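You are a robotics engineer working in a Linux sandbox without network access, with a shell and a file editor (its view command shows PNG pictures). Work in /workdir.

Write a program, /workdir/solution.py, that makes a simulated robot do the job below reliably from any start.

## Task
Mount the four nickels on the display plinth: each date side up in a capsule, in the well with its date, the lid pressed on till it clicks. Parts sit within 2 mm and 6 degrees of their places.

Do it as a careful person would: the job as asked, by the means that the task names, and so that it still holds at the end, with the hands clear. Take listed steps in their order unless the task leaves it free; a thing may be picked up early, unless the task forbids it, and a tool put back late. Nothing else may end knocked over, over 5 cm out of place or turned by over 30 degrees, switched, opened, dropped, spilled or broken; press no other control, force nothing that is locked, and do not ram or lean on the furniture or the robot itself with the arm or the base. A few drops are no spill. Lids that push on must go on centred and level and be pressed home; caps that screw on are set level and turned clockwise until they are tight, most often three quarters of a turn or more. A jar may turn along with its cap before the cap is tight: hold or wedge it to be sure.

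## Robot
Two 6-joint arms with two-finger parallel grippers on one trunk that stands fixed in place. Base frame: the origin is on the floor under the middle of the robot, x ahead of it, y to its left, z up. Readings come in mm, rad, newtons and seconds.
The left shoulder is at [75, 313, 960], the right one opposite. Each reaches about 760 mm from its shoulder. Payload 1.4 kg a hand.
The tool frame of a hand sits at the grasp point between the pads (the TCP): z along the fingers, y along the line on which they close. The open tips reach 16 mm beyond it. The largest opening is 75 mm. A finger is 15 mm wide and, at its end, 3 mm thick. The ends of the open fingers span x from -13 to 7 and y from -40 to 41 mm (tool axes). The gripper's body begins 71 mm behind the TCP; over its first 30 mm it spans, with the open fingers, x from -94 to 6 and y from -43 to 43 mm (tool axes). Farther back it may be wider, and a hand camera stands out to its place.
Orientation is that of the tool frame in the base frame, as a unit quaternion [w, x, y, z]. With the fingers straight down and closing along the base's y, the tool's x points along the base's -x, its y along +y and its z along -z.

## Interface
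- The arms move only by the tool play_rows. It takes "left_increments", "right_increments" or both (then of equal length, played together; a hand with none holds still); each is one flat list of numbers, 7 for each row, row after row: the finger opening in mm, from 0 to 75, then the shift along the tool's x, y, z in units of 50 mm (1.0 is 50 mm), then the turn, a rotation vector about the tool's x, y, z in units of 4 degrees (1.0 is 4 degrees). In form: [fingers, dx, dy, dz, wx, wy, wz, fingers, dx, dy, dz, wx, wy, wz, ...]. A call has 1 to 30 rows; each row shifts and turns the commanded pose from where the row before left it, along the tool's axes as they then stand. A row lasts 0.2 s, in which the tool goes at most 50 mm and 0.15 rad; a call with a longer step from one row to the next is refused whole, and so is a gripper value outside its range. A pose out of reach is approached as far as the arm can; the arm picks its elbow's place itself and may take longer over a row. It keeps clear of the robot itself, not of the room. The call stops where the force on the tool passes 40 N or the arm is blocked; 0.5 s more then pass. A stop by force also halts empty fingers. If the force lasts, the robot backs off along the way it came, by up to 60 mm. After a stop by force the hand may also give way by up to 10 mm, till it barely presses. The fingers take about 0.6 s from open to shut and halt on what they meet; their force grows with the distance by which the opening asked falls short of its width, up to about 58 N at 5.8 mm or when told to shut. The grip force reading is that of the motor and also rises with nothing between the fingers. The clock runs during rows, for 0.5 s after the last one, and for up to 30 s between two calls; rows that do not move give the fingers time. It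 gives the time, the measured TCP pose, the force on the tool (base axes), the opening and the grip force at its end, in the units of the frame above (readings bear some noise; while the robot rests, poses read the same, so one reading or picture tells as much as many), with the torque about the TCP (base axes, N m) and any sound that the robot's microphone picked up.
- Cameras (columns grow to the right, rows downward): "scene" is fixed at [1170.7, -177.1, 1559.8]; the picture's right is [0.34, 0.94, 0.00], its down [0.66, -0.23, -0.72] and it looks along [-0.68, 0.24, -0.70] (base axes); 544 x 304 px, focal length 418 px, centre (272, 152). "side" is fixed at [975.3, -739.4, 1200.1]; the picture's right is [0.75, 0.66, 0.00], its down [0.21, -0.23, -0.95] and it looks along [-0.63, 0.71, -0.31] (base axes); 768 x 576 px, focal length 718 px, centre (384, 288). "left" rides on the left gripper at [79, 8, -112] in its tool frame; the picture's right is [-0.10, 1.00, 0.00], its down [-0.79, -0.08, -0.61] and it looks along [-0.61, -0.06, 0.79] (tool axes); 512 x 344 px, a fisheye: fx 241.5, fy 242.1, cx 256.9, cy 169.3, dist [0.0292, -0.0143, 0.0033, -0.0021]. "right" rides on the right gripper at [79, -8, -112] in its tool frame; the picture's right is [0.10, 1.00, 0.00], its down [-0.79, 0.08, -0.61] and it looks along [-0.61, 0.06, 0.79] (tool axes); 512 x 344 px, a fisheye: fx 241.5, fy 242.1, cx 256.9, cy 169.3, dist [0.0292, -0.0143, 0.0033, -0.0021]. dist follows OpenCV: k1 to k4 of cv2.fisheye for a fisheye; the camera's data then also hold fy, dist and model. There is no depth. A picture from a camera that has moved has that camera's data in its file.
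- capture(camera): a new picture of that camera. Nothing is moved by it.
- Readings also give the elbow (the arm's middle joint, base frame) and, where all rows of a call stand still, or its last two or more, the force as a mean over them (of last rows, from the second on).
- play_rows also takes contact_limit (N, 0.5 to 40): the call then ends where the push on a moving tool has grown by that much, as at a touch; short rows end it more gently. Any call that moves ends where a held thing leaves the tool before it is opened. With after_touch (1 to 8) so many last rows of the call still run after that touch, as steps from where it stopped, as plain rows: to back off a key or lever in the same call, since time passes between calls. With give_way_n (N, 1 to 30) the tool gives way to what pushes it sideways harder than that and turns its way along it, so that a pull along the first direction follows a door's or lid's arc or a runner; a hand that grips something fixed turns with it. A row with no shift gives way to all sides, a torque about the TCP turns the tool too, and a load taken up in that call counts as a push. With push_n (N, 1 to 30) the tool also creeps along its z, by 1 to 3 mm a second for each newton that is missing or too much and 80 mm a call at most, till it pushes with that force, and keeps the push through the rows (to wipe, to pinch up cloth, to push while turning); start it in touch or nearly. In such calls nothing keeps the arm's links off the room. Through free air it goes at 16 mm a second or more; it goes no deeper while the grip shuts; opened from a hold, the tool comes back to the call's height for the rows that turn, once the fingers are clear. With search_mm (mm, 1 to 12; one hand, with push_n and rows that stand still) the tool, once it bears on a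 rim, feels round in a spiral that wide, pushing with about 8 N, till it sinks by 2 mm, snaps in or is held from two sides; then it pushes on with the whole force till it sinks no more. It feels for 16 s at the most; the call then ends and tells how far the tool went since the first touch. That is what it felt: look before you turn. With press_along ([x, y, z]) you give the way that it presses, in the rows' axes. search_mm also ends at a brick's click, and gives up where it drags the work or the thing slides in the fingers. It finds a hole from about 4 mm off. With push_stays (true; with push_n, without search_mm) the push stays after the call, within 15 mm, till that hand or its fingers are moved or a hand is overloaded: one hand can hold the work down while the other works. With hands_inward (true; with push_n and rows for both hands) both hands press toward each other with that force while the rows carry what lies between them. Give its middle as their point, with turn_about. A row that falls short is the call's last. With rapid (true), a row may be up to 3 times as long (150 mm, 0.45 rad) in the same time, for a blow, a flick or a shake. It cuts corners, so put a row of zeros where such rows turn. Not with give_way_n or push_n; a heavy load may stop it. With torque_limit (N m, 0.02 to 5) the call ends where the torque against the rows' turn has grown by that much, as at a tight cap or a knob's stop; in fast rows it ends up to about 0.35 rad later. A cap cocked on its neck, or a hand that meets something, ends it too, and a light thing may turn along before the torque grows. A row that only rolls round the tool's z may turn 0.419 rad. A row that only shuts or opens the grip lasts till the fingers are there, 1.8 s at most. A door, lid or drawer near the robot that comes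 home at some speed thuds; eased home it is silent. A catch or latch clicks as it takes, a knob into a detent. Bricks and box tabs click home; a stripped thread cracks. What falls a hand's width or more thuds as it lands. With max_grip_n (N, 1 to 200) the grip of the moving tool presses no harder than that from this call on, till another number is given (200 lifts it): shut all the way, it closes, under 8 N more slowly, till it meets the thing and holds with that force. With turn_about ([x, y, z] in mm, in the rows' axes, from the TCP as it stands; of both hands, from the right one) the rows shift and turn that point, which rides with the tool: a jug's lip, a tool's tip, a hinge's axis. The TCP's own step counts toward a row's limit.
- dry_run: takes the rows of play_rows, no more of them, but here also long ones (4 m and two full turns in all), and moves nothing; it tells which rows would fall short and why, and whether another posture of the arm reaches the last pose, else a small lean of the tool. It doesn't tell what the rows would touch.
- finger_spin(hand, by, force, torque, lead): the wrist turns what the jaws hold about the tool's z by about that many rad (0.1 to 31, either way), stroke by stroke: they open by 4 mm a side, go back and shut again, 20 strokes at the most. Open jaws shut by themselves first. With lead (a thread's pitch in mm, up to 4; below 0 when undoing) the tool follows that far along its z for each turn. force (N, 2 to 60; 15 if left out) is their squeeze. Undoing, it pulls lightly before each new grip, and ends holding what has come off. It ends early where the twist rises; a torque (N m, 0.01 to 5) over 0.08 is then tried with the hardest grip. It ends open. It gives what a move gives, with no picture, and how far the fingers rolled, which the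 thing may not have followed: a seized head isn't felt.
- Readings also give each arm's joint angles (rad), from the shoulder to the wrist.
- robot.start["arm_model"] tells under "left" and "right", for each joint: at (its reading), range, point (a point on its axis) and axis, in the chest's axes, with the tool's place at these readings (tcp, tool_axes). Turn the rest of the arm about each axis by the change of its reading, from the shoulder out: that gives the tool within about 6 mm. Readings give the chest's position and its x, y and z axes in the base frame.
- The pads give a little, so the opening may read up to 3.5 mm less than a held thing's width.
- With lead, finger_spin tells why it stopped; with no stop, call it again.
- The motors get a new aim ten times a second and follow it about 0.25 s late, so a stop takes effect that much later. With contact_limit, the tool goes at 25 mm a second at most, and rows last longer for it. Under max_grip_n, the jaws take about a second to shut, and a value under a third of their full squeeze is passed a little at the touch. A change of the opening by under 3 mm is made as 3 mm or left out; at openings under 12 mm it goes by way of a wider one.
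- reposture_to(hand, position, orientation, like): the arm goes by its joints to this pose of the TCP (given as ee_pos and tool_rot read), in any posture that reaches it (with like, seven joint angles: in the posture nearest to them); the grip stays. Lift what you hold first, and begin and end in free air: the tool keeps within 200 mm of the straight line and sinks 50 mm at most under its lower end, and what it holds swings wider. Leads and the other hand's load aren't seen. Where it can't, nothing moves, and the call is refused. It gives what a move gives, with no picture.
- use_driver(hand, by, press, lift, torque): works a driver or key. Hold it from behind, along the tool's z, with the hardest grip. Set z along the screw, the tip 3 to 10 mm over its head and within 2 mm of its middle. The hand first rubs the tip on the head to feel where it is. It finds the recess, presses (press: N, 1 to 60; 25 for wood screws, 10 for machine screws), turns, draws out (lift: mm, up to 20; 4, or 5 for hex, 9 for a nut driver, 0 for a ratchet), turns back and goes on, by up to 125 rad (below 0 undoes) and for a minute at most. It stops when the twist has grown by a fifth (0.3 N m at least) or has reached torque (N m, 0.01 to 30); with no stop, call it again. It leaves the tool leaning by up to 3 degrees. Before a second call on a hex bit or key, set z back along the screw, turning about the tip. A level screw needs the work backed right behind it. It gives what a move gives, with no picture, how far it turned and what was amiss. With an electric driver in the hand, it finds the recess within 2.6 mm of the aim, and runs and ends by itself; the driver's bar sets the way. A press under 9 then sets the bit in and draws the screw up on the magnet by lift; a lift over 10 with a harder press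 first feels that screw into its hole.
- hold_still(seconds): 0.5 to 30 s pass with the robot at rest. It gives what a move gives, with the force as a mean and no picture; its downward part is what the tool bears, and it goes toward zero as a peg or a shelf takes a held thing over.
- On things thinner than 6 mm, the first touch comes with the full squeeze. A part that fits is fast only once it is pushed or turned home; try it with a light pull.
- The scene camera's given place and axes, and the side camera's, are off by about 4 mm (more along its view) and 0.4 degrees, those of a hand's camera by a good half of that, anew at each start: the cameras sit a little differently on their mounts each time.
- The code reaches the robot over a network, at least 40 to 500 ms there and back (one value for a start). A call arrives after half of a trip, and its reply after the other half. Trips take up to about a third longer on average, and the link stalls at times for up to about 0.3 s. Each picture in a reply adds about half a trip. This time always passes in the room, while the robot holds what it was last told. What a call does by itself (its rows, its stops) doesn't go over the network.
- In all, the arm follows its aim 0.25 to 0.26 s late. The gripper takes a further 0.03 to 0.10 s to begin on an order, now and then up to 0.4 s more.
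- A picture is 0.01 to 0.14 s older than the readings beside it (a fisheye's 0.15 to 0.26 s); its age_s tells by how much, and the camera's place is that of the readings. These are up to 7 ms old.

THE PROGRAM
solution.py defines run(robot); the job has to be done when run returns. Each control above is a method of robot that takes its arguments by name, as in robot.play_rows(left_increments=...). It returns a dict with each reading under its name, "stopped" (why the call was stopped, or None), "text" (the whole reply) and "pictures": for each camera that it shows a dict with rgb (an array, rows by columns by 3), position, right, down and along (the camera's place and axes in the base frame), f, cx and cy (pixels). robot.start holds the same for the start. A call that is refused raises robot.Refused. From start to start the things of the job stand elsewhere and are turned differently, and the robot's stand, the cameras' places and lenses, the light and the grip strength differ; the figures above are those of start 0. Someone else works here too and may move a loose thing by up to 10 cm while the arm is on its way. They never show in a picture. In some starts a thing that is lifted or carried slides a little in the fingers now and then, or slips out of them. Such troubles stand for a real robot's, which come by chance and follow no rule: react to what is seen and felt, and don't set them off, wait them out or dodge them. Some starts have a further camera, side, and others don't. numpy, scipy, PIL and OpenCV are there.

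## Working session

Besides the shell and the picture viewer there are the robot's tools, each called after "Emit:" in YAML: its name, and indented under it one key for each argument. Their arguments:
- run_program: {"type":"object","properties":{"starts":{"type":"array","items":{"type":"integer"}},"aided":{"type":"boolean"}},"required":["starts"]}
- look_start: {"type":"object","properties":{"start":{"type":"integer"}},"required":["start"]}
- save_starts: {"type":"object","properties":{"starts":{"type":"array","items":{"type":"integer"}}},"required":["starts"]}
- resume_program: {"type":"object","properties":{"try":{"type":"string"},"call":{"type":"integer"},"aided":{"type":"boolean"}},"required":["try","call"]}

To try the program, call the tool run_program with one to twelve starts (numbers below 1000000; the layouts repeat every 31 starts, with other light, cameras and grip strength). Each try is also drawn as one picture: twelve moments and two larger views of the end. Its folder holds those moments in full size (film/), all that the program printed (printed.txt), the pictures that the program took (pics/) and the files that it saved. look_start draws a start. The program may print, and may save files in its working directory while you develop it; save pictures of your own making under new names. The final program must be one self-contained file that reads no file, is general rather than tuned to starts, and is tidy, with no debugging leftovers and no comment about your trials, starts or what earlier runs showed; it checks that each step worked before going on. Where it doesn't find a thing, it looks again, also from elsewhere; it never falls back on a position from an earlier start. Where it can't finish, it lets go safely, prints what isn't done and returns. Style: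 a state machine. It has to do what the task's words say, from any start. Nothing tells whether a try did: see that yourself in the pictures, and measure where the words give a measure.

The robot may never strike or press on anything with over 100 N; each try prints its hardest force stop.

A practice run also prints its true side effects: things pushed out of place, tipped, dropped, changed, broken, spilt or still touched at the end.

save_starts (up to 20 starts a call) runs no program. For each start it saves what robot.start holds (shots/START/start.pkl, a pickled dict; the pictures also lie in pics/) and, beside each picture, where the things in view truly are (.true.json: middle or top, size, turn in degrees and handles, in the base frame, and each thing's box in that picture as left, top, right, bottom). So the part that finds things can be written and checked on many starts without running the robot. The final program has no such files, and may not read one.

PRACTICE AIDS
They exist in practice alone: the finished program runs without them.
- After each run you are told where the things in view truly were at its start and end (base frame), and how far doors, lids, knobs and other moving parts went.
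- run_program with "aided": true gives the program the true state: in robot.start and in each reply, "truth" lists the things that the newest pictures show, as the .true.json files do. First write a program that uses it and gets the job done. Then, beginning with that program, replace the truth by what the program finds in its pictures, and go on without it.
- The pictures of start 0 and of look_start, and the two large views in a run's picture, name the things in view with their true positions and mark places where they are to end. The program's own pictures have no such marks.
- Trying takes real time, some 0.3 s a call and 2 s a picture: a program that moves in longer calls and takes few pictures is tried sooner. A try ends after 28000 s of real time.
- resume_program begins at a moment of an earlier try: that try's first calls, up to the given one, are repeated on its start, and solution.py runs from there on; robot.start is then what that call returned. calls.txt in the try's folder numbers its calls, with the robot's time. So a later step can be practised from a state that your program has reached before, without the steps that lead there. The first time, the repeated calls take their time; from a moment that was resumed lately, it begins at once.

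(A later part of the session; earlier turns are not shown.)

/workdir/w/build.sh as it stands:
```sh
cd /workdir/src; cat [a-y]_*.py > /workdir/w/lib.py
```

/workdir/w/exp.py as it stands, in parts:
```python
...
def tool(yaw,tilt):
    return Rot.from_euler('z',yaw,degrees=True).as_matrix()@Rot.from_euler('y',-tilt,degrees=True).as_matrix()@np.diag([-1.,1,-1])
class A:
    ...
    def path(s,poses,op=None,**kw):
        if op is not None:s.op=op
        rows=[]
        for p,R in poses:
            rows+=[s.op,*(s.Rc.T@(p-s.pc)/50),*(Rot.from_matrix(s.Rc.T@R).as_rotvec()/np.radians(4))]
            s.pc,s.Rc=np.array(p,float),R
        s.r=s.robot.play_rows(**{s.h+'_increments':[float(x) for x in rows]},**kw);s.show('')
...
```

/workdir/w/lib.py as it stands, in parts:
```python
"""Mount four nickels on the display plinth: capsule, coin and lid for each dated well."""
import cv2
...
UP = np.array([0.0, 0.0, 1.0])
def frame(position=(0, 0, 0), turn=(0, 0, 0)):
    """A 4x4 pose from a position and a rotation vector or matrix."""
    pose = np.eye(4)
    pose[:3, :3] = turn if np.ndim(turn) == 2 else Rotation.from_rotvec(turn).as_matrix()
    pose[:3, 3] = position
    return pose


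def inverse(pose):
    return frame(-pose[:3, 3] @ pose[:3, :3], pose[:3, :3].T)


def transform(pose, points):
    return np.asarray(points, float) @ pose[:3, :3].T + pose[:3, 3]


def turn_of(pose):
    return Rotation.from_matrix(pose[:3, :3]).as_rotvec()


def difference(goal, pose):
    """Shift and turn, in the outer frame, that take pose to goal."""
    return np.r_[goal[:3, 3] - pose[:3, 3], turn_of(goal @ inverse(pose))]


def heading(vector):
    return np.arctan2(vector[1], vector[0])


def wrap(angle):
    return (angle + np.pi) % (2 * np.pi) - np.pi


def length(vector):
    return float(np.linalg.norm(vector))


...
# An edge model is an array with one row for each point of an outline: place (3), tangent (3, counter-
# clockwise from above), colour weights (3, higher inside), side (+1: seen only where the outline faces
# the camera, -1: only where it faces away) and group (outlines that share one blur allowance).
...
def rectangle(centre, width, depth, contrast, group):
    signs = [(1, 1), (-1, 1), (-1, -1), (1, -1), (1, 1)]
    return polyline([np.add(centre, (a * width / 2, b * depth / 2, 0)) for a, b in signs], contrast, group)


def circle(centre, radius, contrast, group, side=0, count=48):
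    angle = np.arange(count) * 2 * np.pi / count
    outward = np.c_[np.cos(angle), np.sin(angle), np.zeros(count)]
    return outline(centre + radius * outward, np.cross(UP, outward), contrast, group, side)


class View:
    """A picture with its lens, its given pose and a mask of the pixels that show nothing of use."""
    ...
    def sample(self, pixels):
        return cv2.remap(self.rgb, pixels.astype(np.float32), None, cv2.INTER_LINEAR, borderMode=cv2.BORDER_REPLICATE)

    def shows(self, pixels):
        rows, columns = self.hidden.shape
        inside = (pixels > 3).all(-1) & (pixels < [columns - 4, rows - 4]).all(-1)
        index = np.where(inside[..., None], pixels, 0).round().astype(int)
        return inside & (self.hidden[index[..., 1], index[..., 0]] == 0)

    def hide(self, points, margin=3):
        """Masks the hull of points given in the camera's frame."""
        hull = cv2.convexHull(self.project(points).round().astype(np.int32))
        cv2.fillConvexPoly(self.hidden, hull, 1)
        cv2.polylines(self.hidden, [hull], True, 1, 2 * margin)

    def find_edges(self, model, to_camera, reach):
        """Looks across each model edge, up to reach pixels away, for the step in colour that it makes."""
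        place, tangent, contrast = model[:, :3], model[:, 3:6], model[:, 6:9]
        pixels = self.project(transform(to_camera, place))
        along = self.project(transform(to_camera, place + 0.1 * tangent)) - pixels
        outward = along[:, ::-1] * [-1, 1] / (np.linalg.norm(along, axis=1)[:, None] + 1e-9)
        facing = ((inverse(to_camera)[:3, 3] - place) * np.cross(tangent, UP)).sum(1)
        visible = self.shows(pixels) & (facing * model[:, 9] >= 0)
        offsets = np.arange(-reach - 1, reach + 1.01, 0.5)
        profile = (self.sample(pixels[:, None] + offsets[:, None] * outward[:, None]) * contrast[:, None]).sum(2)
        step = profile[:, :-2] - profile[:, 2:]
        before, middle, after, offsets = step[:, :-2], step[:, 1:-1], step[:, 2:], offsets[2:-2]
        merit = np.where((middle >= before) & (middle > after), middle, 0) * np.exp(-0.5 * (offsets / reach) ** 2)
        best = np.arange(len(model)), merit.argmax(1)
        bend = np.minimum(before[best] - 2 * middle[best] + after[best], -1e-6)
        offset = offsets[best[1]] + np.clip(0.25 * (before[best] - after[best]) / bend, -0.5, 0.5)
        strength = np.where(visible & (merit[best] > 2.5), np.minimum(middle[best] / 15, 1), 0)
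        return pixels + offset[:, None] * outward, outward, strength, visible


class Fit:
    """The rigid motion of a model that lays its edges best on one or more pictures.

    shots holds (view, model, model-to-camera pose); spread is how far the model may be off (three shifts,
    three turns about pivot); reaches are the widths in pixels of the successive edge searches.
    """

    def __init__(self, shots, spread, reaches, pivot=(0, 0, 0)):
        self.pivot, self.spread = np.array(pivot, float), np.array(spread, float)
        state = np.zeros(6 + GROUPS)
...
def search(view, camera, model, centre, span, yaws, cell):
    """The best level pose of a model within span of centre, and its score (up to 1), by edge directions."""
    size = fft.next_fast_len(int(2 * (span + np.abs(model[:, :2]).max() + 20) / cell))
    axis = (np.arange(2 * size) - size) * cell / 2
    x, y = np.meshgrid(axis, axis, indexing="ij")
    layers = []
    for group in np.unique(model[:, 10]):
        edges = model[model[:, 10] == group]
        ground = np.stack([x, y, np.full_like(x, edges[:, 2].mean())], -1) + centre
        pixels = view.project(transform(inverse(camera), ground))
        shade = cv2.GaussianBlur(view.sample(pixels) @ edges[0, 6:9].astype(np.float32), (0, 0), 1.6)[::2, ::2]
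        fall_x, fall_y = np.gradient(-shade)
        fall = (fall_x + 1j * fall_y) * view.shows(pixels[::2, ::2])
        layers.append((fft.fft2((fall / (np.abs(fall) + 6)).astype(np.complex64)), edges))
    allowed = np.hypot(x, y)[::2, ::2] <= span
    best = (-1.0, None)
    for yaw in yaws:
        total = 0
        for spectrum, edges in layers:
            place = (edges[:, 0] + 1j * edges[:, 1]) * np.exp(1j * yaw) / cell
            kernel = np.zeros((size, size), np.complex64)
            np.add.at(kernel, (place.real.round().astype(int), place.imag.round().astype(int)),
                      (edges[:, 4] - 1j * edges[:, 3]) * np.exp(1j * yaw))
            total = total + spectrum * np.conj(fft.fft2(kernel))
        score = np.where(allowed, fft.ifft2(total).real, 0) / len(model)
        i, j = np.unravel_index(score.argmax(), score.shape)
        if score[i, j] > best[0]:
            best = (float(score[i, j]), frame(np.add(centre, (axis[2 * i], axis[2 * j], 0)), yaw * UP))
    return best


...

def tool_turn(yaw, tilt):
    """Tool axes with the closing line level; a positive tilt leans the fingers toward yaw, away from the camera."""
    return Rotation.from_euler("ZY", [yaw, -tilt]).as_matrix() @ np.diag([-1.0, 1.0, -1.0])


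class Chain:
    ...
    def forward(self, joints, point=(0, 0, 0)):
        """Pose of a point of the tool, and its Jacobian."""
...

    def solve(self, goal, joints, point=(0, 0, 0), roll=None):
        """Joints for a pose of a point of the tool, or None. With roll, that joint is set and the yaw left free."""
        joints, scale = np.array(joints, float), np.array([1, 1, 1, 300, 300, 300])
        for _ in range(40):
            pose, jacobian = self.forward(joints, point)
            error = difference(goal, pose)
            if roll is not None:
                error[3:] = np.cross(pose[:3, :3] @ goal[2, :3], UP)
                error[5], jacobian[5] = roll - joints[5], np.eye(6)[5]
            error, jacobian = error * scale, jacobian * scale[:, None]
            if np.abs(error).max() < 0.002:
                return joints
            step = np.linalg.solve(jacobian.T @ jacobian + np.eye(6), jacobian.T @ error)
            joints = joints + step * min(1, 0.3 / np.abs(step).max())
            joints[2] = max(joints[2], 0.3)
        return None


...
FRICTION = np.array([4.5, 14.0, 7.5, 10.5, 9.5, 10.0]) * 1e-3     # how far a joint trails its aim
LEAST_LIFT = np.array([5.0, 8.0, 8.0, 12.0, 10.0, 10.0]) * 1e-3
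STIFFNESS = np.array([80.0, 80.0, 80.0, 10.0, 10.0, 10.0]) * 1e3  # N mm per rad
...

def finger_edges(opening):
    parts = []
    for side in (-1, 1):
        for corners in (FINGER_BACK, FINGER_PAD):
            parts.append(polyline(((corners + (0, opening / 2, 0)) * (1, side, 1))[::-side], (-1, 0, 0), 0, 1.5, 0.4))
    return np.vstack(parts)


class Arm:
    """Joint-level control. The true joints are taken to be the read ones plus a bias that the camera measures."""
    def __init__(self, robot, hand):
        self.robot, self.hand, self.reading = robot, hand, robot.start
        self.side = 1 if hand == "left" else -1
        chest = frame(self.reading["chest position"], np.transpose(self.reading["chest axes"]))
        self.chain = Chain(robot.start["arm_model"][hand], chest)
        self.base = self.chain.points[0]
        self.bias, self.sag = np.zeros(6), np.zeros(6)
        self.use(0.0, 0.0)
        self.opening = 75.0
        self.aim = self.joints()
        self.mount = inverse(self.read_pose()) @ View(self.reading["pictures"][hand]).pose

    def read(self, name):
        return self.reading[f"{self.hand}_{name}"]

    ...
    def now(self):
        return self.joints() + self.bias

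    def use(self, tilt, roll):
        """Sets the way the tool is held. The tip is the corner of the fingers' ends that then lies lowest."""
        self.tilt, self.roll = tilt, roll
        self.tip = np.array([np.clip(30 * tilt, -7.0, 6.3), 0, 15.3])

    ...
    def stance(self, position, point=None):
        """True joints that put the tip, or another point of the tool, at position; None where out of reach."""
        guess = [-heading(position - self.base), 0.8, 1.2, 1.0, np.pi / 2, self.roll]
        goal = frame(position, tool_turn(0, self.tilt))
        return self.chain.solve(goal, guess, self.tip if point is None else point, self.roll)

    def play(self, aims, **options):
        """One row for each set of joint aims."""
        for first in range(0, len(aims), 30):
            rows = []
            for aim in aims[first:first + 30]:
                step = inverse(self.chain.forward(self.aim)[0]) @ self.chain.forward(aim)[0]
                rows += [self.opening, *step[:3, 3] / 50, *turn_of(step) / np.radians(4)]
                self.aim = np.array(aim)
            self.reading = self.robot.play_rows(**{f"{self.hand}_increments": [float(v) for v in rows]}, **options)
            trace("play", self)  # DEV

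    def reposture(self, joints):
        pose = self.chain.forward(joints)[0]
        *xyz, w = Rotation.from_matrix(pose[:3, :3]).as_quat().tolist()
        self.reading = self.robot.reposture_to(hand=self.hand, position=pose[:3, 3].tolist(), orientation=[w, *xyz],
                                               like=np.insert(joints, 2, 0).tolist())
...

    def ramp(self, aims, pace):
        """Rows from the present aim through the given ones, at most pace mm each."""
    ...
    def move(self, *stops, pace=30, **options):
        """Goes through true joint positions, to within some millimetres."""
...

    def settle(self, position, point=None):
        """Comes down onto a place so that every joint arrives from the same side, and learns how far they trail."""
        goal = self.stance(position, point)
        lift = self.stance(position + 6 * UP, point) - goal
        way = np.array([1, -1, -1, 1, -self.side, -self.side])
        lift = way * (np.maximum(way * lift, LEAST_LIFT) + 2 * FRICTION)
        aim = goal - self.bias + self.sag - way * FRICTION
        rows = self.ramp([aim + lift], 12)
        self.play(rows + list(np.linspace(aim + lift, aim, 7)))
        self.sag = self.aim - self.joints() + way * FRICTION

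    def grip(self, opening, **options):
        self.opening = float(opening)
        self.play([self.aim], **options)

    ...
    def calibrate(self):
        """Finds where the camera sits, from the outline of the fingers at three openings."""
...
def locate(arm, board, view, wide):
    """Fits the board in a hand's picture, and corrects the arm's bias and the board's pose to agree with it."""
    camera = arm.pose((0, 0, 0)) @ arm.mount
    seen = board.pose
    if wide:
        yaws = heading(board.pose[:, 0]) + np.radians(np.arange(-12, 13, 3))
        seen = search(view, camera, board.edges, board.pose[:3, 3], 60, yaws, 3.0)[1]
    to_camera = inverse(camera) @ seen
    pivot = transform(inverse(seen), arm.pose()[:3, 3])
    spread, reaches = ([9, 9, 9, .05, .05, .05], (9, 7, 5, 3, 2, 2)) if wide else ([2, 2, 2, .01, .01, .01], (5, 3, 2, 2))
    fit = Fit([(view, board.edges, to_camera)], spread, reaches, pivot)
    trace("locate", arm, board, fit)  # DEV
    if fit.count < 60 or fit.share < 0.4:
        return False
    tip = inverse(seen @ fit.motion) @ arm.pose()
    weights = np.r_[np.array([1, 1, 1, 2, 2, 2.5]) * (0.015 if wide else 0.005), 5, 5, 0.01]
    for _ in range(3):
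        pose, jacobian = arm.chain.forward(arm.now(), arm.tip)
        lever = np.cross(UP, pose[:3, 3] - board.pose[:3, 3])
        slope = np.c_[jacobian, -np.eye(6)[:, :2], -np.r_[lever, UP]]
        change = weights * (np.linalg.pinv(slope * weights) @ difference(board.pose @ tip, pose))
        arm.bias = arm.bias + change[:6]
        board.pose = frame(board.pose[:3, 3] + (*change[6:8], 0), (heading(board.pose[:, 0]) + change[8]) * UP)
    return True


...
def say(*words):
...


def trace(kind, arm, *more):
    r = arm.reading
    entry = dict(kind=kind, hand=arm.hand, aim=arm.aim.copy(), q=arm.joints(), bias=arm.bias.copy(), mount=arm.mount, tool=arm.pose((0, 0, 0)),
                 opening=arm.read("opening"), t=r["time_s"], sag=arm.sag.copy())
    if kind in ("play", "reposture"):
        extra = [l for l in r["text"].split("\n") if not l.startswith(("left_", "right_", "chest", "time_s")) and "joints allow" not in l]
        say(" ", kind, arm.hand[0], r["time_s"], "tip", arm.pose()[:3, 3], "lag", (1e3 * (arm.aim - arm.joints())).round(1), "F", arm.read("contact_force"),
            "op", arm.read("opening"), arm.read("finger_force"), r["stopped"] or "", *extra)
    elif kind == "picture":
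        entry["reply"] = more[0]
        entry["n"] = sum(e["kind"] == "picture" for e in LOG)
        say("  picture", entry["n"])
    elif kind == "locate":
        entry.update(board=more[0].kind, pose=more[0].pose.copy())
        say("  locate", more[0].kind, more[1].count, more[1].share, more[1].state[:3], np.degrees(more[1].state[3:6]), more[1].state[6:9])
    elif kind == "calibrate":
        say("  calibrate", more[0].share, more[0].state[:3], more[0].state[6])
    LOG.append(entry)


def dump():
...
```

View /workdir/w/m.png

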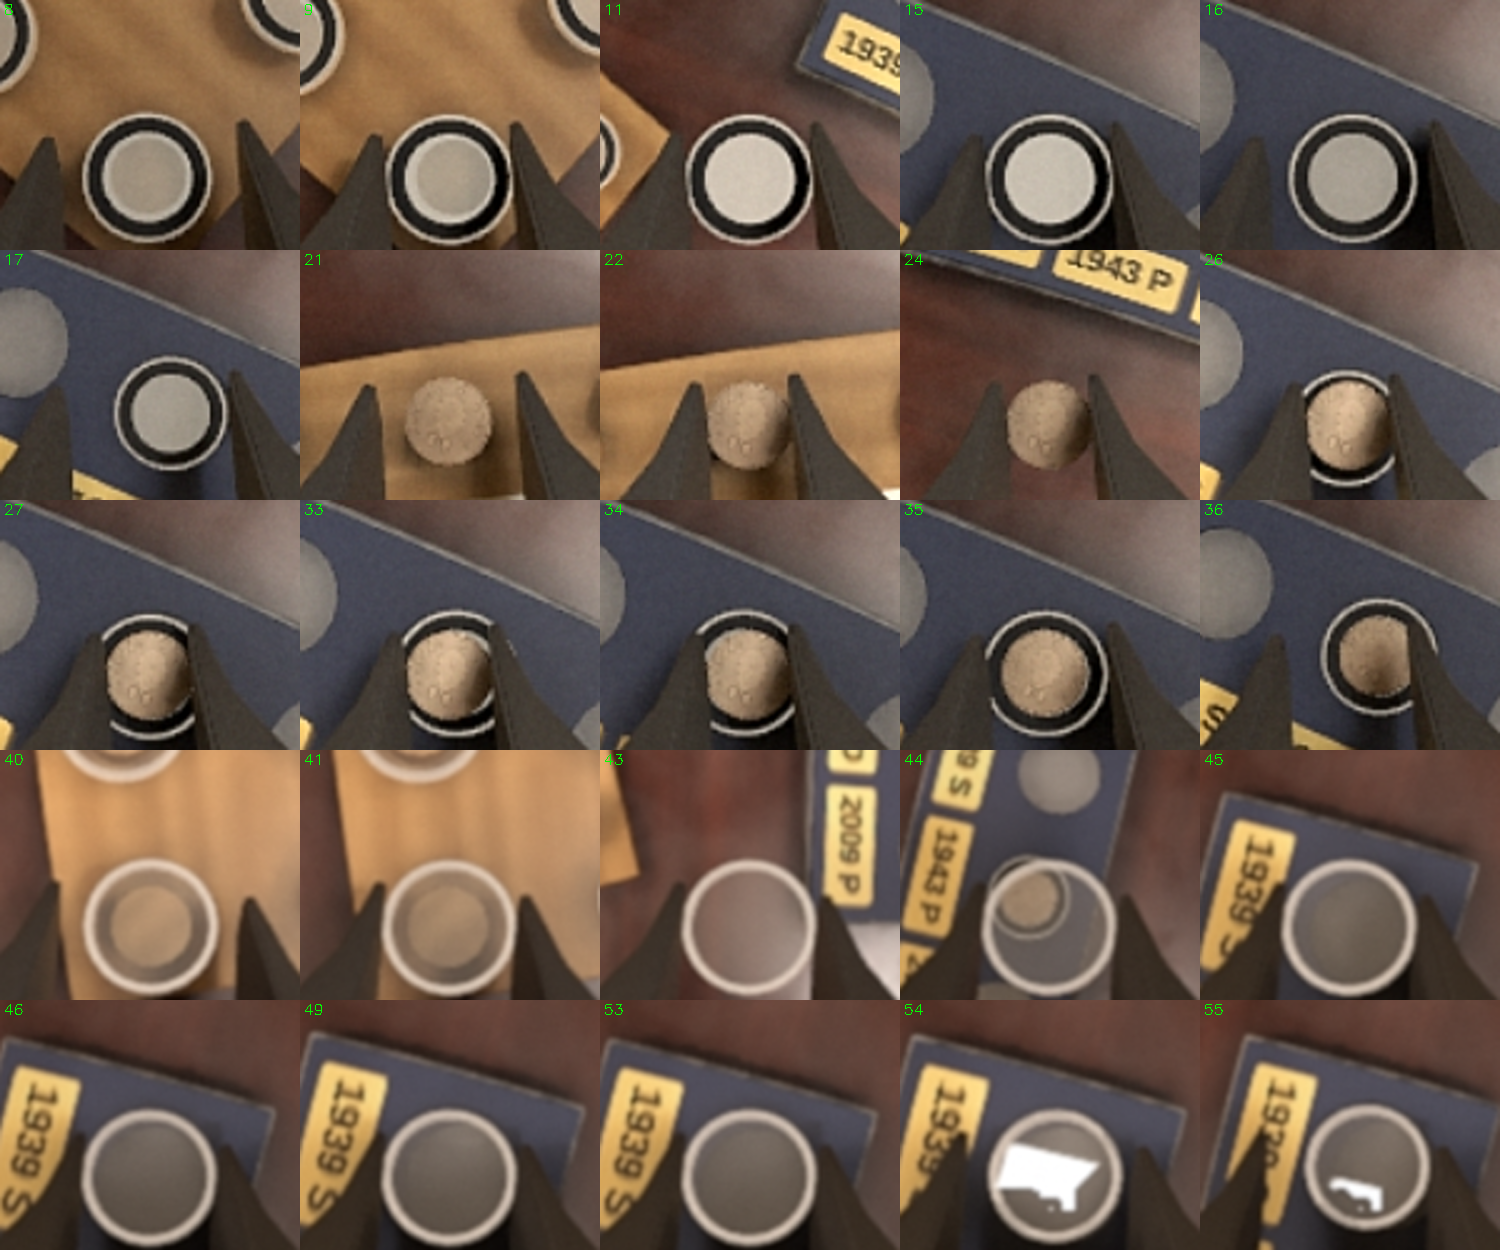

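```bash
cd /workdir/src; python - <<'E'
s=open('b_vision.py').read()
s=s.replace("""        profile = (self.sample(pixels[:, None] + offsets[:, None] * outward[:, None]) * contrast[:, None]).sum(2)
        step = profile[:, :-2] - profile[:, 2:]
""","""        profile = self.sample(pixels[:, None] + offsets[:, None] * outward[:, None])
        step = profile[:, :-2] - profile[:, 2:]
        step = np.where(contrast.any(1)[:, None], (step * contrast[:, None]).sum(2), np.sqrt((step ** 2).mean(2)))
""")
s=s.replace("colour weights (3, higher inside), side","colour weights (3, higher inside; all zero: any step), side")
s=s.replace("""        fall = (fall_x + 1j * fall_y) * view.shows(pixels[::2, ::2])
        layers.append((fft.fft2((fall / (np.abs(fall) + 6)).astype(np.complex64)), edges))
""","""        shown = view.shows(pixels[::2, ::2])
        fall = (fall_x + 1j * fall_y) * shown
        layers.append((fft.fft2((fall / (np.abs(fall) + 6)).astype(np.complex64)), edges, 1))
    layers.append((fft.fft2(shown.astype(np.complex64)), model, 0))
""")
s=s.replace("""        for spectrum, edges in layers:""","""        for spectrum, edges, directed in layers:""")
s=s.replace("""                      (edges[:, 4] - 1j * edges[:, 3]) * np.exp(1j * yaw))""","""                      (edges[:, 4] - 1j * edges[:, 3]) * np.exp(1j * yaw) if directed else -0.2)""")
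s=s.replace("score = np.where(allowed, fft.ifft2(total).real, 0)","score = np.where(allowed, fft.ifft2(total).real, -len(model))")
s=s.replace("best = (-1.0, None)","best = (-np.inf, None)")
s=s.replace('''"""The best level pose of a model within span of centre, and its score (up to 1), by edge directions."""''','''"""The score and the best level pose of a model within span of centre; an edge that fails to show counts against."""''')
open('b_vision.py','w').write(s)

s=open('e_arm.py').read()
a=s.index("    def use(self");b=s.index("    def play(")
s=s[:a]+'''    def use(self, stance):
        self.stance, self.tip = stance, stance.tip

    def pose(self, point=None):
        return self.chain.forward(self.now(), self.tip if point is None else point)[0]

    def solve(self, position, stance, point=None):
        """True joints that put the tip, or another point of the tool, at position; None where out of reach."""
        roll = -self.side * stance.roll
        guess = [-heading(position - self.base), 0.8, 1.2, 1.0, np.pi / 2, roll]
        goal = frame(position, tool_turn(0, stance.tilt))
        joints = self.chain.solve(goal, guess, stance.tip if point is None else point, roll)
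        return joints if joints is not None and self.chain.allows(joints - self.bias, 0.04) else None

    def reaches(self, position, stance):
        """Whether the arm can work at position with room to spare."""
        away = (position - self.base) * (1, 1, 0)
        return all(self.solve(position + 8 * away / length(away) + rise * UP, stance) is not None for rise in (0, 35))

    def joints_for(self, position, point=None):
        joints = self.solve(position, self.stance, point)
        if joints is None:
            raise Trouble(f"the {self.hand} arm does not reach {position.round()}")
        return joints

'''+s[b:]
a=s.index("    def settle(self");b=s.index("    def grip(")
s=s[:a]+'''    def travel(self, position, height):
        """Rises to height, swings round the arm's base to above position and stays at that height."""
        start = self.pose()[:3, 3] - self.base
        end = position - self.base
        stops = []
        for share in np.linspace(0, 1, int(length((end - start)[:2]) / 60) + 2):
            radius = (1 - share) * length(start[:2]) + share * length(end[:2])
            angle = heading(start) + share * wrap(heading(end) - heading(start))
            stops.append(self.joints_for((self.base + radius * np.array([np.cos(angle), np.sin(angle), 0])) * (1, 1, 0)
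                                         + height * UP))
        self.move(*stops, pace=25)

    def rise(self, distance):
        self.move(self.joints_for(self.pose()[:3, 3] + distance * UP), pace=12)

    def settle(self, position, point=None):
        """Comes down onto a place so that every joint arrives from the same side, trailing its aim as it did before."""
        goal = self.joints_for(position, point)
        way = np.array([1, -1, -1, 1, self.side, self.side])
        if self.settled:
            gain = 1.0 if self.settled == 1 else 0.7
            self.sag += gain * (self.aim - self.now() + self.bias + way * FRICTION - self.sag)
            self.sag -= (1 - gain) * (self.settled_bias - self.bias)
        lift = self.joints_for(position + 5 * UP, point) - goal
        lift = way * (np.maximum(way * lift, LEAST_LIFT) + 2 * FRICTION)
        aim = goal - self.bias + self.sag - way * FRICTION
        count, self.settled_bias = self.settled + 1, self.bias
        self.play(self.ramp([aim + lift], 12) + list(np.linspace(aim + lift, aim, 8)))
        self.settled = count

    def exert(self, joints, force, torque=(0, 0, 0)):
        """The aim that holds the arm at true joints while its tip exerts a force and a torque."""
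        load = self.chain.forward(joints, self.tip)[1].T @ np.r_[force, torque] / STIFFNESS
        return joints - self.bias + self.sag + load + FRICTION * np.clip(load / FRICTION, -1, 1)

'''+s[b:]
s=s.replace("self.use(0.0, 0.0)","self.settled, self.settled_bias = 0, self.bias\n        self.held, self.held_at = None, None\n        self.use(UPRIGHT)")
s=s.replace('''        """One row for each set of joint aims."""
''','''        """One row for each set of joint aims."""
        self.settled = 0
''')
s=s.replace('''def finger_edges''','''class Trouble(Exception):
    """A step did not work out."""


class Stance:
    """A way to hold the tool. Its tip is the corner of the fingers' ends that then lies lowest."""

    def __init__(self, tilt_degrees, roll):
        self.tilt, self.roll = np.radians(tilt_degrees), roll
        self.tip = np.array([np.clip(tilt_degrees, -7.0, 6.3), 0, 15.3])
        self.level = tool_turn(0, self.tilt).T


UPRIGHT = Stance(0, 0.0)
OVERHEAD = Stance(-30, 1.9)     # the camera looks straight down on the fingertips
OUTWARD = Stance(36, 0.0)       # reaches farther, with a flatter view


def finger_edges''')
open('e_arm.py','w').write(s)
s=open('d_chain.py').read()
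s=s.replace('''    def solve(''','''    def allows(self, joints, margin):
        return bool(np.all((joints > self.limits[:, 0] + margin) & (joints < self.limits[:, 1] - margin)))

    def solve(''').replace("joints[2] = max(joints[2], 0.3)","joints[2] = max(joints[2], STRAIGHTEST_ELBOW)")
s=s.replace("\n\n\ndef tool_turn","\nSTRAIGHTEST_ELBOW = 0.4\n\n\ndef tool_turn")
open('d_chain.py','w').write(s)
E
cat > c_things.py <<'E'


# ------------------------------------------------------------------ the things of the job
# A board's frame lies under its middle on the table, x along its length. A part's place is the middle of its underside.

TABLE_HEIGHT = 760.0
RED, BLUE, YELLOW, BLUISH = (1, 0, 0), (0, 0, 1), (0.7, 0.7, -1.4), (-1, -0.3, 1.3)
LIGHT, DARK, ANY = (0.33, 0.34, 0.33), (-0.33, -0.34, -0.33), (0, 0, 0)
ROW = (-75, -25, 25, 75)
SQUARE = ((-28, -30), (-28, 30), (28, -30), (28, 30))
PLINTH_TOP, WELL_RADIUS, WELL_DEPTH, BOARD_TOP, PEDESTAL_TOP = 18.0, 15.9, 2.1, 6.7, 19.0


class Kind:
    """Sizes of a part, and the heights of its underside at which it waits, is let go and ends."""

    def __init__(self, name, radius, height, grip, waits, released, ends, rings):
        self.name, self.radius, self.height, self.grip = name, radius, height, grip
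        self.waits, self.released, self.ends = waits, released, ends
        self.edges = np.vstack([circle((0, 0, z), r, contrast, 2 + k) for k, (r, z, contrast) in enumerate(rings)])

    def hull(self, margin=0.5):
        return np.vstack([circle((0, 0, z), self.radius + margin, ANY, 0, count=16)[:, :3] for z in (0, self.height)])


CAPSULE = Kind("capsule", 15.5, 6, 2.8, 17.0, 17.8, 15.5, [(10.9, 5.5, LIGHT), (14.6, 5.7, DARK)])
COIN = Kind("coin", 10.6, 2, -0.2, 19.0, 22.5, 18.0, [(10.6, 2, ANY)])
LID = Kind("lid", 17.3, 4, 0.0, 19.0, 22.3, 18.5, [(17.3, 3, LIGHT), (15.6, 3, DARK)])


class Part:
    def __init__(self, kind, board, place):
        self.kind, self.board, self.place = kind, board, np.array(place, float)

    def position(self):
        return transform(self.board.pose, self.place)


class Board:
    def __init__(self, name):
        self.name, self.pose, self.parts = name, None, []
        self.size = {"plinth": (210, 80), "coin": (200, 62)}.get(name, (100, 110))
        for kind, seats in ((COIN, [(x, 12) for x in ROW]), (CAPSULE, SQUARE), (LID, SQUARE)):
            if kind.name == name:
                self.parts = [Part(kind, self, (*seat, kind.waits)) for seat in seats]

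    def edges(self):
        """What shows of the board, with the parts that it now carries."""
        if self.name == "plinth":
            edges = [rectangle((x, -24, PLINTH_TOP), 44, 18, RED, 0) for x in ROW]
            edges.append(rectangle((0, 0, PLINTH_TOP), 208.4, 78.4, BLUISH, 3)[::2])
            for x in ROW:
                if all(length(part.place[:2] - (x, 12)) > 25 for part in self.parts):
                    edges.append(circle((x, 12, PLINTH_TOP), WELL_RADIUS, RED, 1, 1))
                    edges.append(circle((x, 12, PLINTH_TOP - WELL_DEPTH), WELL_RADIUS, RED, 2, -1))
            return np.vstack(edges)
        rim = rectangle((0, 0, BOARD_TOP), *self.size, YELLOW, 0)
        if self.name == "coin":
            return np.vstack([rectangle((x, -20, BOARD_TOP), 44, 18, BLUE, 1) for x in ROW] + [rim[rim[:, 1] > -7]])
        rings = [part.kind.edges[::2] + np.r_[part.place, np.zeros(8)] for part in self.parts if part.kind.name == self.name]
        return np.vstack([rim] + rings)
E
cat > f_world.py <<'E'


# ------------------------------------------------------------------ keeping track of boards and parts

def locate(arm, board, view, span=0, turn=15):
    """Fits the board in a hand's picture, and corrects the arm's bias and the board's pose to agree with it.

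    With a span, the board is first searched for that far from its last pose and turned by up to turn degrees.
    """
    camera, edges, seen = arm.pose((0, 0, 0)) @ arm.mount, board.edges(), board.pose
    spread, reaches = [2, 2, 2, 0.01, 0.01, 0.01], (5, 3, 2, 2)
    if span:
        yaws = heading(seen[:, 0]) + np.radians(np.arange(-turn, turn + 1, 3))
        seen = search(view, camera, edges, seen[:3, 3], span, yaws, 3.0)[1]
        spread, reaches = [8, 8, 8, 0.03, 0.03, 0.05], (9, 7, 5, 3, 2, 2)
    fit = Fit([(view, edges, inverse(camera) @ seen)], spread, reaches, transform(inverse(seen), arm.pose()[:3, 3]))
    trace("locate", arm, board, fit)  # DEV
    if fit.count < 50 or fit.share < 0.55:
        return False
    tip = inverse(seen @ fit.motion) @ arm.pose()
    moved = length((seen @ fit.motion - board.pose)[:2, 3]) > 30 or abs(turn_of(inverse(seen) @ board.pose)[2]) > 0.17
    weights = np.r_[np.array([1, 1, 1, 2, 2, 2.5]) * (0.015 if span else 0.005), np.array([5, 5, 0.01]) * (20 if moved else 1)]
    for _ in range(4):
        pose, jacobian = arm.chain.forward(arm.now(), arm.tip)
        lever = np.cross(UP, pose[:3, 3] - board.pose[:3, 3])
        slope = np.c_[jacobian, -np.eye(6)[:, :2], -np.r_[lever, UP]]
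        change = weights * (np.linalg.pinv(slope * weights) @ difference(board.pose @ tip, pose))
        arm.bias = arm.bias + change[:6]
        board.pose = frame(board.pose[:3, 3] + (*change[6:8], 0), (heading(board.pose[:, 0]) + change[8]) * UP)
    return True


def sight(arm, part, view, reach=5):
    """Refines a part's place on its board; tells whether it is there."""
    to_camera = inverse(arm.pose((0, 0, 0)) @ arm.mount) @ part.board.pose @ frame(part.place)
    fit = Fit([(view, part.kind.edges, to_camera)], [3, 3, 1e-3, 1e-5, 1e-5, 1e-5], (reach, 3, 2, 2))
    trace("sight", arm, part, fit)  # DEV
    if fit.count < 14 or fit.share < 0.55:
        return False
    part.place = part.place + fit.state[:3]
    return True


def sight_held(arm, view):
    """Refines where the held part sits between the fingers; tells whether it is there."""
    to_camera = inverse(arm.mount) @ frame(arm.held_at, arm.stance.level)
    fit = Fit([(view, arm.held.kind.edges, to_camera)], [3, 0.5, 1e-3, 1e-5, 1e-5, 1e-5], (5, 3, 2, 2))
    trace("held", arm, arm.held, fit)  # DEV
    if fit.count < 12 or fit.share < 0.55:
        return False
    arm.held_at = arm.held_at + arm.stance.level @ fit.state[:3]
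    return True
E
cat > g_job.py <<'E'


# ------------------------------------------------------------------ the job

CARRY_HEIGHT = TABLE_HEIGHT + 58


class Well:
    def __init__(self, x):
        self.place = np.array([x, 12.0, 0.0])
        self.coin, self.stack, self.clicked = None, [], False

    def wants(self):
        return (CAPSULE, COIN, LID, None)[len(self.stack)]


class Job:
    def __init__(self, robot):
        self.robot = robot
        self.arms = [Arm(robot, "left"), Arm(robot, "right")]
        self.boards = {name: Board(name) for name in ("plinth", "coin", "capsule", "lid")}
        self.plinth = self.boards["plinth"]
        self.wells = [Well(x) for x in ROW]
        self.active = None

    # ---- moving about

    def park(self, arm):
        if arm.stance is not UPRIGHT:
            self.retract(arm)
        arm.use(UPRIGHT)
        arm.move(arm.joints_for(arm.base * (0, 1, 0) + (250, 20 * arm.side, TABLE_HEIGHT + 200)))

    def retract(self, arm):
        away = (arm.pose()[:3, 3] - arm.base) * (1, 1, 0)
        arm.travel(arm.base + away * min(1, 440 / length(away)), max(CARRY_HEIGHT, arm.pose()[2, 3]))
        arm.rise(TABLE_HEIGHT + 150 - arm.pose()[2, 3])

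    def ready(self, arm, stance):
        """Parks the other arm and brings this one into a stance."""
        if self.active not in (None, arm):
            self.park(self.active)
        self.active = arm
        if arm.stance is not stance:
            if arm.stance is not UPRIGHT:
                self.retract(arm)
            away = (arm.pose()[:3, 3] - arm.base) * (1, 1, 0)
            arm.use(stance)
            arm.move(arm.joints_for(arm.base * (1, 1, 0) + away * 420 / length(away) + (TABLE_HEIGHT + 130) * UP))

    def look(self, arm, board, span=0):
        view = arm.view()
        bare = view.hidden.copy()
        if arm.held:
            view.hide(transform(inverse(arm.mount) @ frame(arm.held_at, arm.stance.level), arm.held.kind.hull()))
        if not (locate(arm, board, view, span) or locate(arm, board, view, 130, 180)):
            raise Trouble(f"the {board.name} board is not seen")
        view.hidden = bare
        return view

    def visit(self, arm, board, place):
        """Brings the tip over a place of a board and sees where the board is."""
        for _ in range(3):
            arm.travel(transform(board.pose, place), CARRY_HEIGHT)
            view = self.look(arm, board, 110)
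            if length((transform(board.pose, place) - arm.pose()[:3, 3])[:2]) < 25:
                return view
        raise Trouble(f"the {board.name} board keeps moving")

    def steer(self, arm, board, place, across, down, point=None):
        """Settles until the camera sees the tip, or another point of the tool, at a place of the board."""
        for attempt in range(10):
            arm.settle(transform(board.pose, place), point)
            view = self.look(arm, board)
            miss = transform(inverse(board.pose), arm.pose(point)[:3, 3]) - place
            say("MISS", miss)  # DEV
            slack = 1 + 0.15 * attempt
            if length(miss[:2]) < across * slack and abs(miss[2]) < down * slack:
                return view
        raise Trouble("the hand does not settle")

    # ---- handling parts

    def pick(self, arm, stance, part):
        say("PICK", part.kind.name, arm.hand, part.board.name, part.place)  # DEV
        kind, board = part.kind, part.board
        self.ready(arm, stance)
        arm.opening = 2 * kind.radius + 11
        sight(arm, part, self.visit(arm, board, part.place))
        if not sight(arm, part, self.steer(arm, board, part.place + (kind.height + 7) * UP, 4, 4)):
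            raise Trouble(f"the {kind.name} is not seen")
        sight(arm, part, self.steer(arm, board, part.place + kind.grip * UP, 1.5, 0.8))
        arm.grip(0, max_grip_n=20)
        if abs(arm.read("opening") + 1 - 2 * kind.radius) > 2.5:
            raise Trouble(f"the {kind.name} is not gripped")
        arm.held_at = transform(inverse(arm.pose((0, 0, 0))), part.position()) * (1, 0, 1)
        say("HELD", arm.stance.level.T @ (arm.held_at - arm.tip))  # DEV
        arm.held = part
        board.parts.remove(part)
        arm.rise(CARRY_HEIGHT - arm.pose()[2, 3])

    def put(self, arm, board, place, height, across):
        """Lets the held part go with its underside at place, to come to rest at height."""
        part = arm.held
        say("PUT", part.kind.name, arm.hand, board.name, place)  # DEV
        sight_held(arm, self.visit(arm, board, place))
        sight_held(arm, self.steer(arm, board, place + 9 * UP, 4, 4, arm.held_at))
        below = (arm.stance.level.T @ (arm.held_at - arm.tip))[2] + part.kind.grip
        self.steer(arm, board, place + max(0, below) * UP, across, 0.8, arm.held_at)
        arm.grip(2 * part.kind.radius + 7)
        arm.held, part.board, part.place = None, board, np.array([*place[:2], height])
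        board.parts.append(part)
        arm.rise(CARRY_HEIGHT - arm.pose()[2, 3])
        sight(arm, part, self.look(arm, board))

    def press(self, arm, well):
        say("PRESS")  # DEV
        arm.opening = 3.0
        top = well.place + (LID.ends + LID.height) * UP
        self.steer(arm, self.plinth, top + 10 * UP, 4, 4)
        self.steer(arm, self.plinth, top + 4 * UP, 1.5, 1.2)
        goal = arm.joints_for(transform(self.plinth.pose, top))
        for force in (2, 6, 10, 14, 18, 22, 26):
            arm.play(arm.ramp([arm.exert(goal, -force * UP)], 6) + [arm.exert(goal, -force * UP)])
            self.look(arm, self.plinth)
            say("FORCE", force, transform(inverse(self.plinth.pose), arm.pose()[:3, 3]) - top)  # DEV
            if "click" in arm.reading["text"]:
                well.clicked = True
                break
        arm.move(goal, pace=10)
        arm.rise(CARRY_HEIGHT - arm.pose()[2, 3])
        self.look(arm, self.plinth)
E
python - <<'E'
s=open('/workdir/src/y_dev.py').read()
s=s.replace('''entry.update(board=more[0].kind, pose=more[0].pose.copy())
        say("  locate", more[0].kind,''','''entry.update(board=more[0].name, pose=more[0].pose.copy(), edges=more[0].edges(), held=arm.held and arm.held.kind.name, held_at=arm.held_at)
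        say("  locate", more[0].name,''').replace("more[1].state[6:9])","more[1].state[6:10])")
s=s.replace('''    elif kind == "calibrate":''','''    elif kind in ("sight", "held"):
        entry.update(part=more[0].kind.name, place=more[0].place.copy(), pose=more[0].board.pose.copy(), held_at=arm.held_at, tilt=arm.stance.tilt)
        say("  " + kind, more[0].kind.name, more[1].count, more[1].share, more[1].state[:2], more[1].state[8:10], "->", more[0].place + more[1].state[:3])
    elif kind == "calibrate":''')
open('/workdir/src/y_dev.py','w').write(s)
E
cd ../w; sh build.sh; cat > ../solution.py <<'E'
import sys; sys.path.insert(0,'/workdir/w')
from lib import *
import traceback
rad=np.radians
def run(robot):
    try: main(robot)
    except Exception: say(traceback.format_exc());print(traceback.format_exc()[-600:])
    finally: dump()
def main(robot):
    J=Job(robot);a,b=J.arms;P=J.plinth
    v=View(robot.start['pictures']['scene'])
    for B in J.boards.values():B.pose=search(v,v.pose,B.edges(),(520,0,760),450,rad(np.arange(0,360,4)),3.5)[1]
    for arm in(a,b):
        arm.reposture(arm.joints_for(np.array([300,300*arm.side,950.])));arm.calibrate()
    def truth(w):
        t=robot.capture(camera=J.active.hand)['truth'];t=t['things'] if isinstance(t,dict) else t
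        p=[x for x in t if x['name']=='display plinth'][0];T=frame((*p['centre'][:2],760),rad(p['yaw'])*UP)
        say('TRUTH',[(x['name'],(transform(inverse(T),x['centre'])-w.place).round(1).tolist(),x.get('tilt')) for x in t if length((transform(inverse(T),x['centre'])-w.place)[:2])<20])
    rng=np.random.default_rng(int(abs(P.pose[0,3])))
    def off(d): t=rng.uniform(0,6.28);o=d*np.array([np.cos(t),np.sin(t),0]);say('OFFSET',d,o);return o
    for w,d in zip(J.wells,(1,1.7,2.4,3.2)):
        c=J.boards['capsule'].parts[0];J.pick(a,OVERHEAD,c);J.put(a,P,w.place+off(d)+CAPSULE.released*UP,CAPSULE.ends,.5);truth(w)
        if length((c.place-w.place)[:2])>.6:
            J.pick(a,OVERHEAD,c);J.put(a,P,w.place+CAPSULE.released*UP,CAPSULE.ends,.5);truth(w)
    for w,d in zip(J.wells,(1,1.7,2.4,3.2)):
        c=J.boards['coin'].parts[0];J.pick(a,OVERHEAD,c);J.put(a,P,w.place+off(d)+COIN.released*UP,COIN.ends,.5);truth(w)
    for w,d in zip(J.wells,(0,1,1.8,2.6)):
        c=J.boards['lid'].parts[0];J.pick(b,OVERHEAD,c);J.put(b,P,w.place+off(d)+LID.released*UP,LID.ends,.5);truth(w)
        J.press(b,w);truth(w)
    J.park(b)
E
cat > short.py <<'E'
# keep replies short
E
python - <<'E'
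import pickle,numpy as np
Ls=pickle.load(open('/workdir/w/lays.pkl','rb'));W=np.array([-75,-25,25,75])+12j
for s,B in Ls.items():
    w=B['plinth'][0]+1j*B['plinth'][1]+np.exp(1j*B['plinth'][2])*W
    m=max(abs(w-60-300j).max(),abs(w-60+300j).max())
    if m<660:print(s,abs(w-60-300j).round(),abs(w-60+300j).round())
E
```

```text
1 [497. 522. 551. 582.] [576. 545. 517. 493.]
10 [584. 536. 489. 442.] [622. 587. 554. 524.]
16 [458. 467. 481. 499.] [639. 598. 558. 520.]
22 [485. 501. 522. 547.] [571. 533. 496. 462.]
25 [475. 463. 456. 455.] [502. 546. 590. 635.]
26 [625. 584. 544. 506.] [604. 560. 516. 473.]
29 [549. 556. 567. 582.] [627. 586. 547. 510.]
```

Emit:
run_program:
  starts: [22,1]
  aided: true

```text
start 22: the program ran to its end; ended at 80 s after 49 calls; force stops 0; side effects: none; picture: runs/012_start22/film.png
truly, at the start (base frame, mm): display plinth middle [464.0, 5.0, 769.0], turned -101.0 degrees; coin capsule middle [381.0, 225.0, 780.0], turned -77.0 degrees; old nickel middle [325.0, 48.0, 780.0], turned -125.0 degrees; coin capsule middle [394.0, 170.0, 780.0], turned -77.0 degrees; dark war nickel middle [317.0, -52.0, 780.0], turned -100.0 degrees; coin capsule middle [440.0, 238.0, 780.0], turned -77.0 degrees; shiny nickel middle [329.0, 98.0, 780.0], turned -75.0 degrees; coin capsule middle [452.0, 184.0, 780.0], turned -77.0 degrees; modern nickel middle [321.0, -2.0, 780.0], turned -50.0 degrees; capsule lid middle [427.0, -179.0, 781.0], turned -88.0 degrees; capsule lid middle [429.0, -235.0, 781.0], turned -88.0 degrees; capsule lid middle [487.0, -178.0, 781.0], turned -88.0 degrees; capsule lid middle [489.0, -234.0, 781.0], turned -88.0 degrees; find board middle [311.0, 24.0, 769.0], turned -95.0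 degrees; capsule board middle [417.0, 204.0, 768.0], turned -77.0 degrees; lid board middle [458.0, -206.0, 771.0], turned -88.0 degrees
truly, at the end (base frame, mm): display plinth middle [464.0, 5.0, 769.0], turned -101.0 degrees; coin capsule middle [381.0, 225.0, 780.0], turned -77.0 degrees; old nickel middle [325.0, 48.0, 780.0], turned -125.0 degrees; coin capsule middle [394.0, 170.0, 780.0], turned -77.0 degrees; dark war nickel middle [317.0, -52.0, 780.0], turned -100.0 degrees; coin capsule middle [440.0, 238.0, 780.0], turned -77.0 degrees; shiny nickel middle [329.0, 98.0, 780.0], turned -75.0 degrees; coin capsule middle [489.0, 77.0, 778.0], turned -85.0 degrees; modern nickel middle [321.0, -2.0, 780.0], turned -50.0 degrees; capsule lid middle [427.0, -179.0, 781.0], turned -88.0 degrees; capsule lid middle [429.0, -235.0, 781.0], turned -88.0 degrees; capsule lid middle [487.0, -178.0, 781.0], turned -88.0 degrees; capsule lid middle [489.0, -234.0, 781.0], turned -88.0 degrees; capsule board middle [417.0, 204.0, 768.0], turned -77.0 degrees; coin case lid middle [619.0, 185.0, 785.0], turned to -0.0 degrees (shut 0.0, open 105.0); coin case middle [620.0, 185.0, 770.0], turned -90.0 degrees
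truly, parts that move: coin case lid turns from 0 (shut) to 105 (open) degrees: -0 at the start, -0 to -0 on the way, -0 at the end
 line 6, in run
    try: main(robot)
         ~~~~^^^^^^^
  File "solution.py", line 24, in main
    J.pick(a,OVERHEAD,c);J.put(a,P,w.place+CAPSULE.released*UP,CAPSULE.ends,.5);truth(w)
    ~~~~~~^^^^^^^^^^^^^^
  File "/workdir/w/lib.py", line 657, in pick
    sight(arm, part, self.visit(arm, board, part.place))
                     ~~~~~~~~~~^^^^^^^^^^^^^^^^^^^^^^^^
  File "/workdir/w/lib.py", line 633, in visit
    view = self.look(arm, board, 110)
  File "/workdir/w/lib.py", line 625, in look
    raise Trouble(f"the {board.name} board is not seen")
lib.Trouble: the plinth board is not seen

start 1: the program ran to its end; ended at 84 s after 59 calls; force stops 0; side effects: find plinth is still touched; picture: runs/012_start1/film.png
truly, at the start (base frame, mm): display plinth middle [489.0, -5.0, 769.0], turned -90.0 degrees; coin capsule middle [351.0, 230.0, 780.0], turned -107.0 degrees; old nickel middle [334.0, 20.0, 780.0], turned -104.0 degrees; coin capsule middle [334.0, 176.0, 780.0], turned -107.0 degrees; dark war nickel middle [362.0, -76.0, 780.0], turned -79.0 degrees; coin capsule middle [408.0, 212.0, 780.0], turned -107.0 degrees; shiny nickel middle [321.0, 68.0, 780.0], turned -54.0 degrees; coin capsule middle [391.0, 158.0, 780.0], turned -107.0 degrees; modern nickel middle [348.0, -28.0, 780.0], turned -29.0 degrees; capsule lid middle [359.0, -171.0, 781.0], turned -101.0 degrees; capsule lid middle [348.0, -226.0, 781.0], turned -101.0 degrees; capsule lid middle [418.0, -182.0, 781.0], turned -101.0 degrees; capsule lid middle [407.0, -237.0, 781.0], turned -101.0 degrees; lid board middle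 [383.0, -204.0, 771.0], turned -101.0 degrees; find board middle [330.0, -7.0, 769.0], turned -74.0 degrees; capsule board middle [371.0, 194.0, 768.0], turned -107.0 degrees
truly, at the end (base frame, mm): display plinth middle [489.0, -5.0, 769.0], turned -90.0 degrees; coin capsule middle [351.0, 230.0, 780.0], turned -107.0 degrees; old nickel middle [334.0, 20.0, 780.0], turned -104.0 degrees; coin capsule middle [334.0, 176.0, 780.0], turned -107.0 degrees; dark war nickel middle [362.0, -76.0, 780.0], turned -79.0 degrees; coin capsule middle [408.0, 212.0, 780.0], turned -107.0 degrees; shiny nickel middle [321.0, 68.0, 780.0], turned -54.0 degrees; coin capsule middle [501.0, 70.0, 778.0], turned -109.0 degrees; modern nickel middle [348.0, -28.0, 780.0], turned -29.0 degrees; capsule lid middle [359.0, -171.0, 781.0], turned -101.0 degrees; capsule lid middle [348.0, -226.0, 781.0], turned -101.0 degrees; capsule lid middle [418.0, -182.0, 781.0], turned -101.0 degrees; capsule lid middle [407.0, -237.0, 781.0], turned -101.0 degrees; coin case lid middle [619.0, 185.0, 785.0], turned to -0.0 degrees (shut 0.0, open 105.0); coin case middle [620.0, 185.0, 770.0], turned -90.0 degrees; nickel middle [652.0, 169.0, 773.0], turned -70.0 degrees
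truly, parts that move: coin case lid turns from 0 (shut) to 105 (open) degrees: -0 at the start, -0 to -0 on the way, -0 at the end
most recent call last):
  File "solution.py", line 6, in run
    try: main(robot)
         ~~~~^^^^^^^
  File "solution.py", line 24, in main
    J.pick(a,OVERHEAD,c);J.put(a,P,w.place+CAPSULE.released*UP,CAPSULE.ends,.5);truth(w)
    ~~~~~~^^^^^^^^^^^^^^
  File "/workdir/w/lib.py", line 660, in pick
    sight(arm, part, self.steer(arm, board, part.place + kind.grip * UP, 1.5, 0.8))
                     ~~~~~~~~~~^^^^^^^^^^^^^^^^^^^^^^^^^^^^^^^^^^^^^^^^^^^^^^^^^^^
  File "/workdir/w/lib.py", line 648, in steer
    raise Trouble("the hand does not settle")
lib.Trouble: the hand does not settle
```

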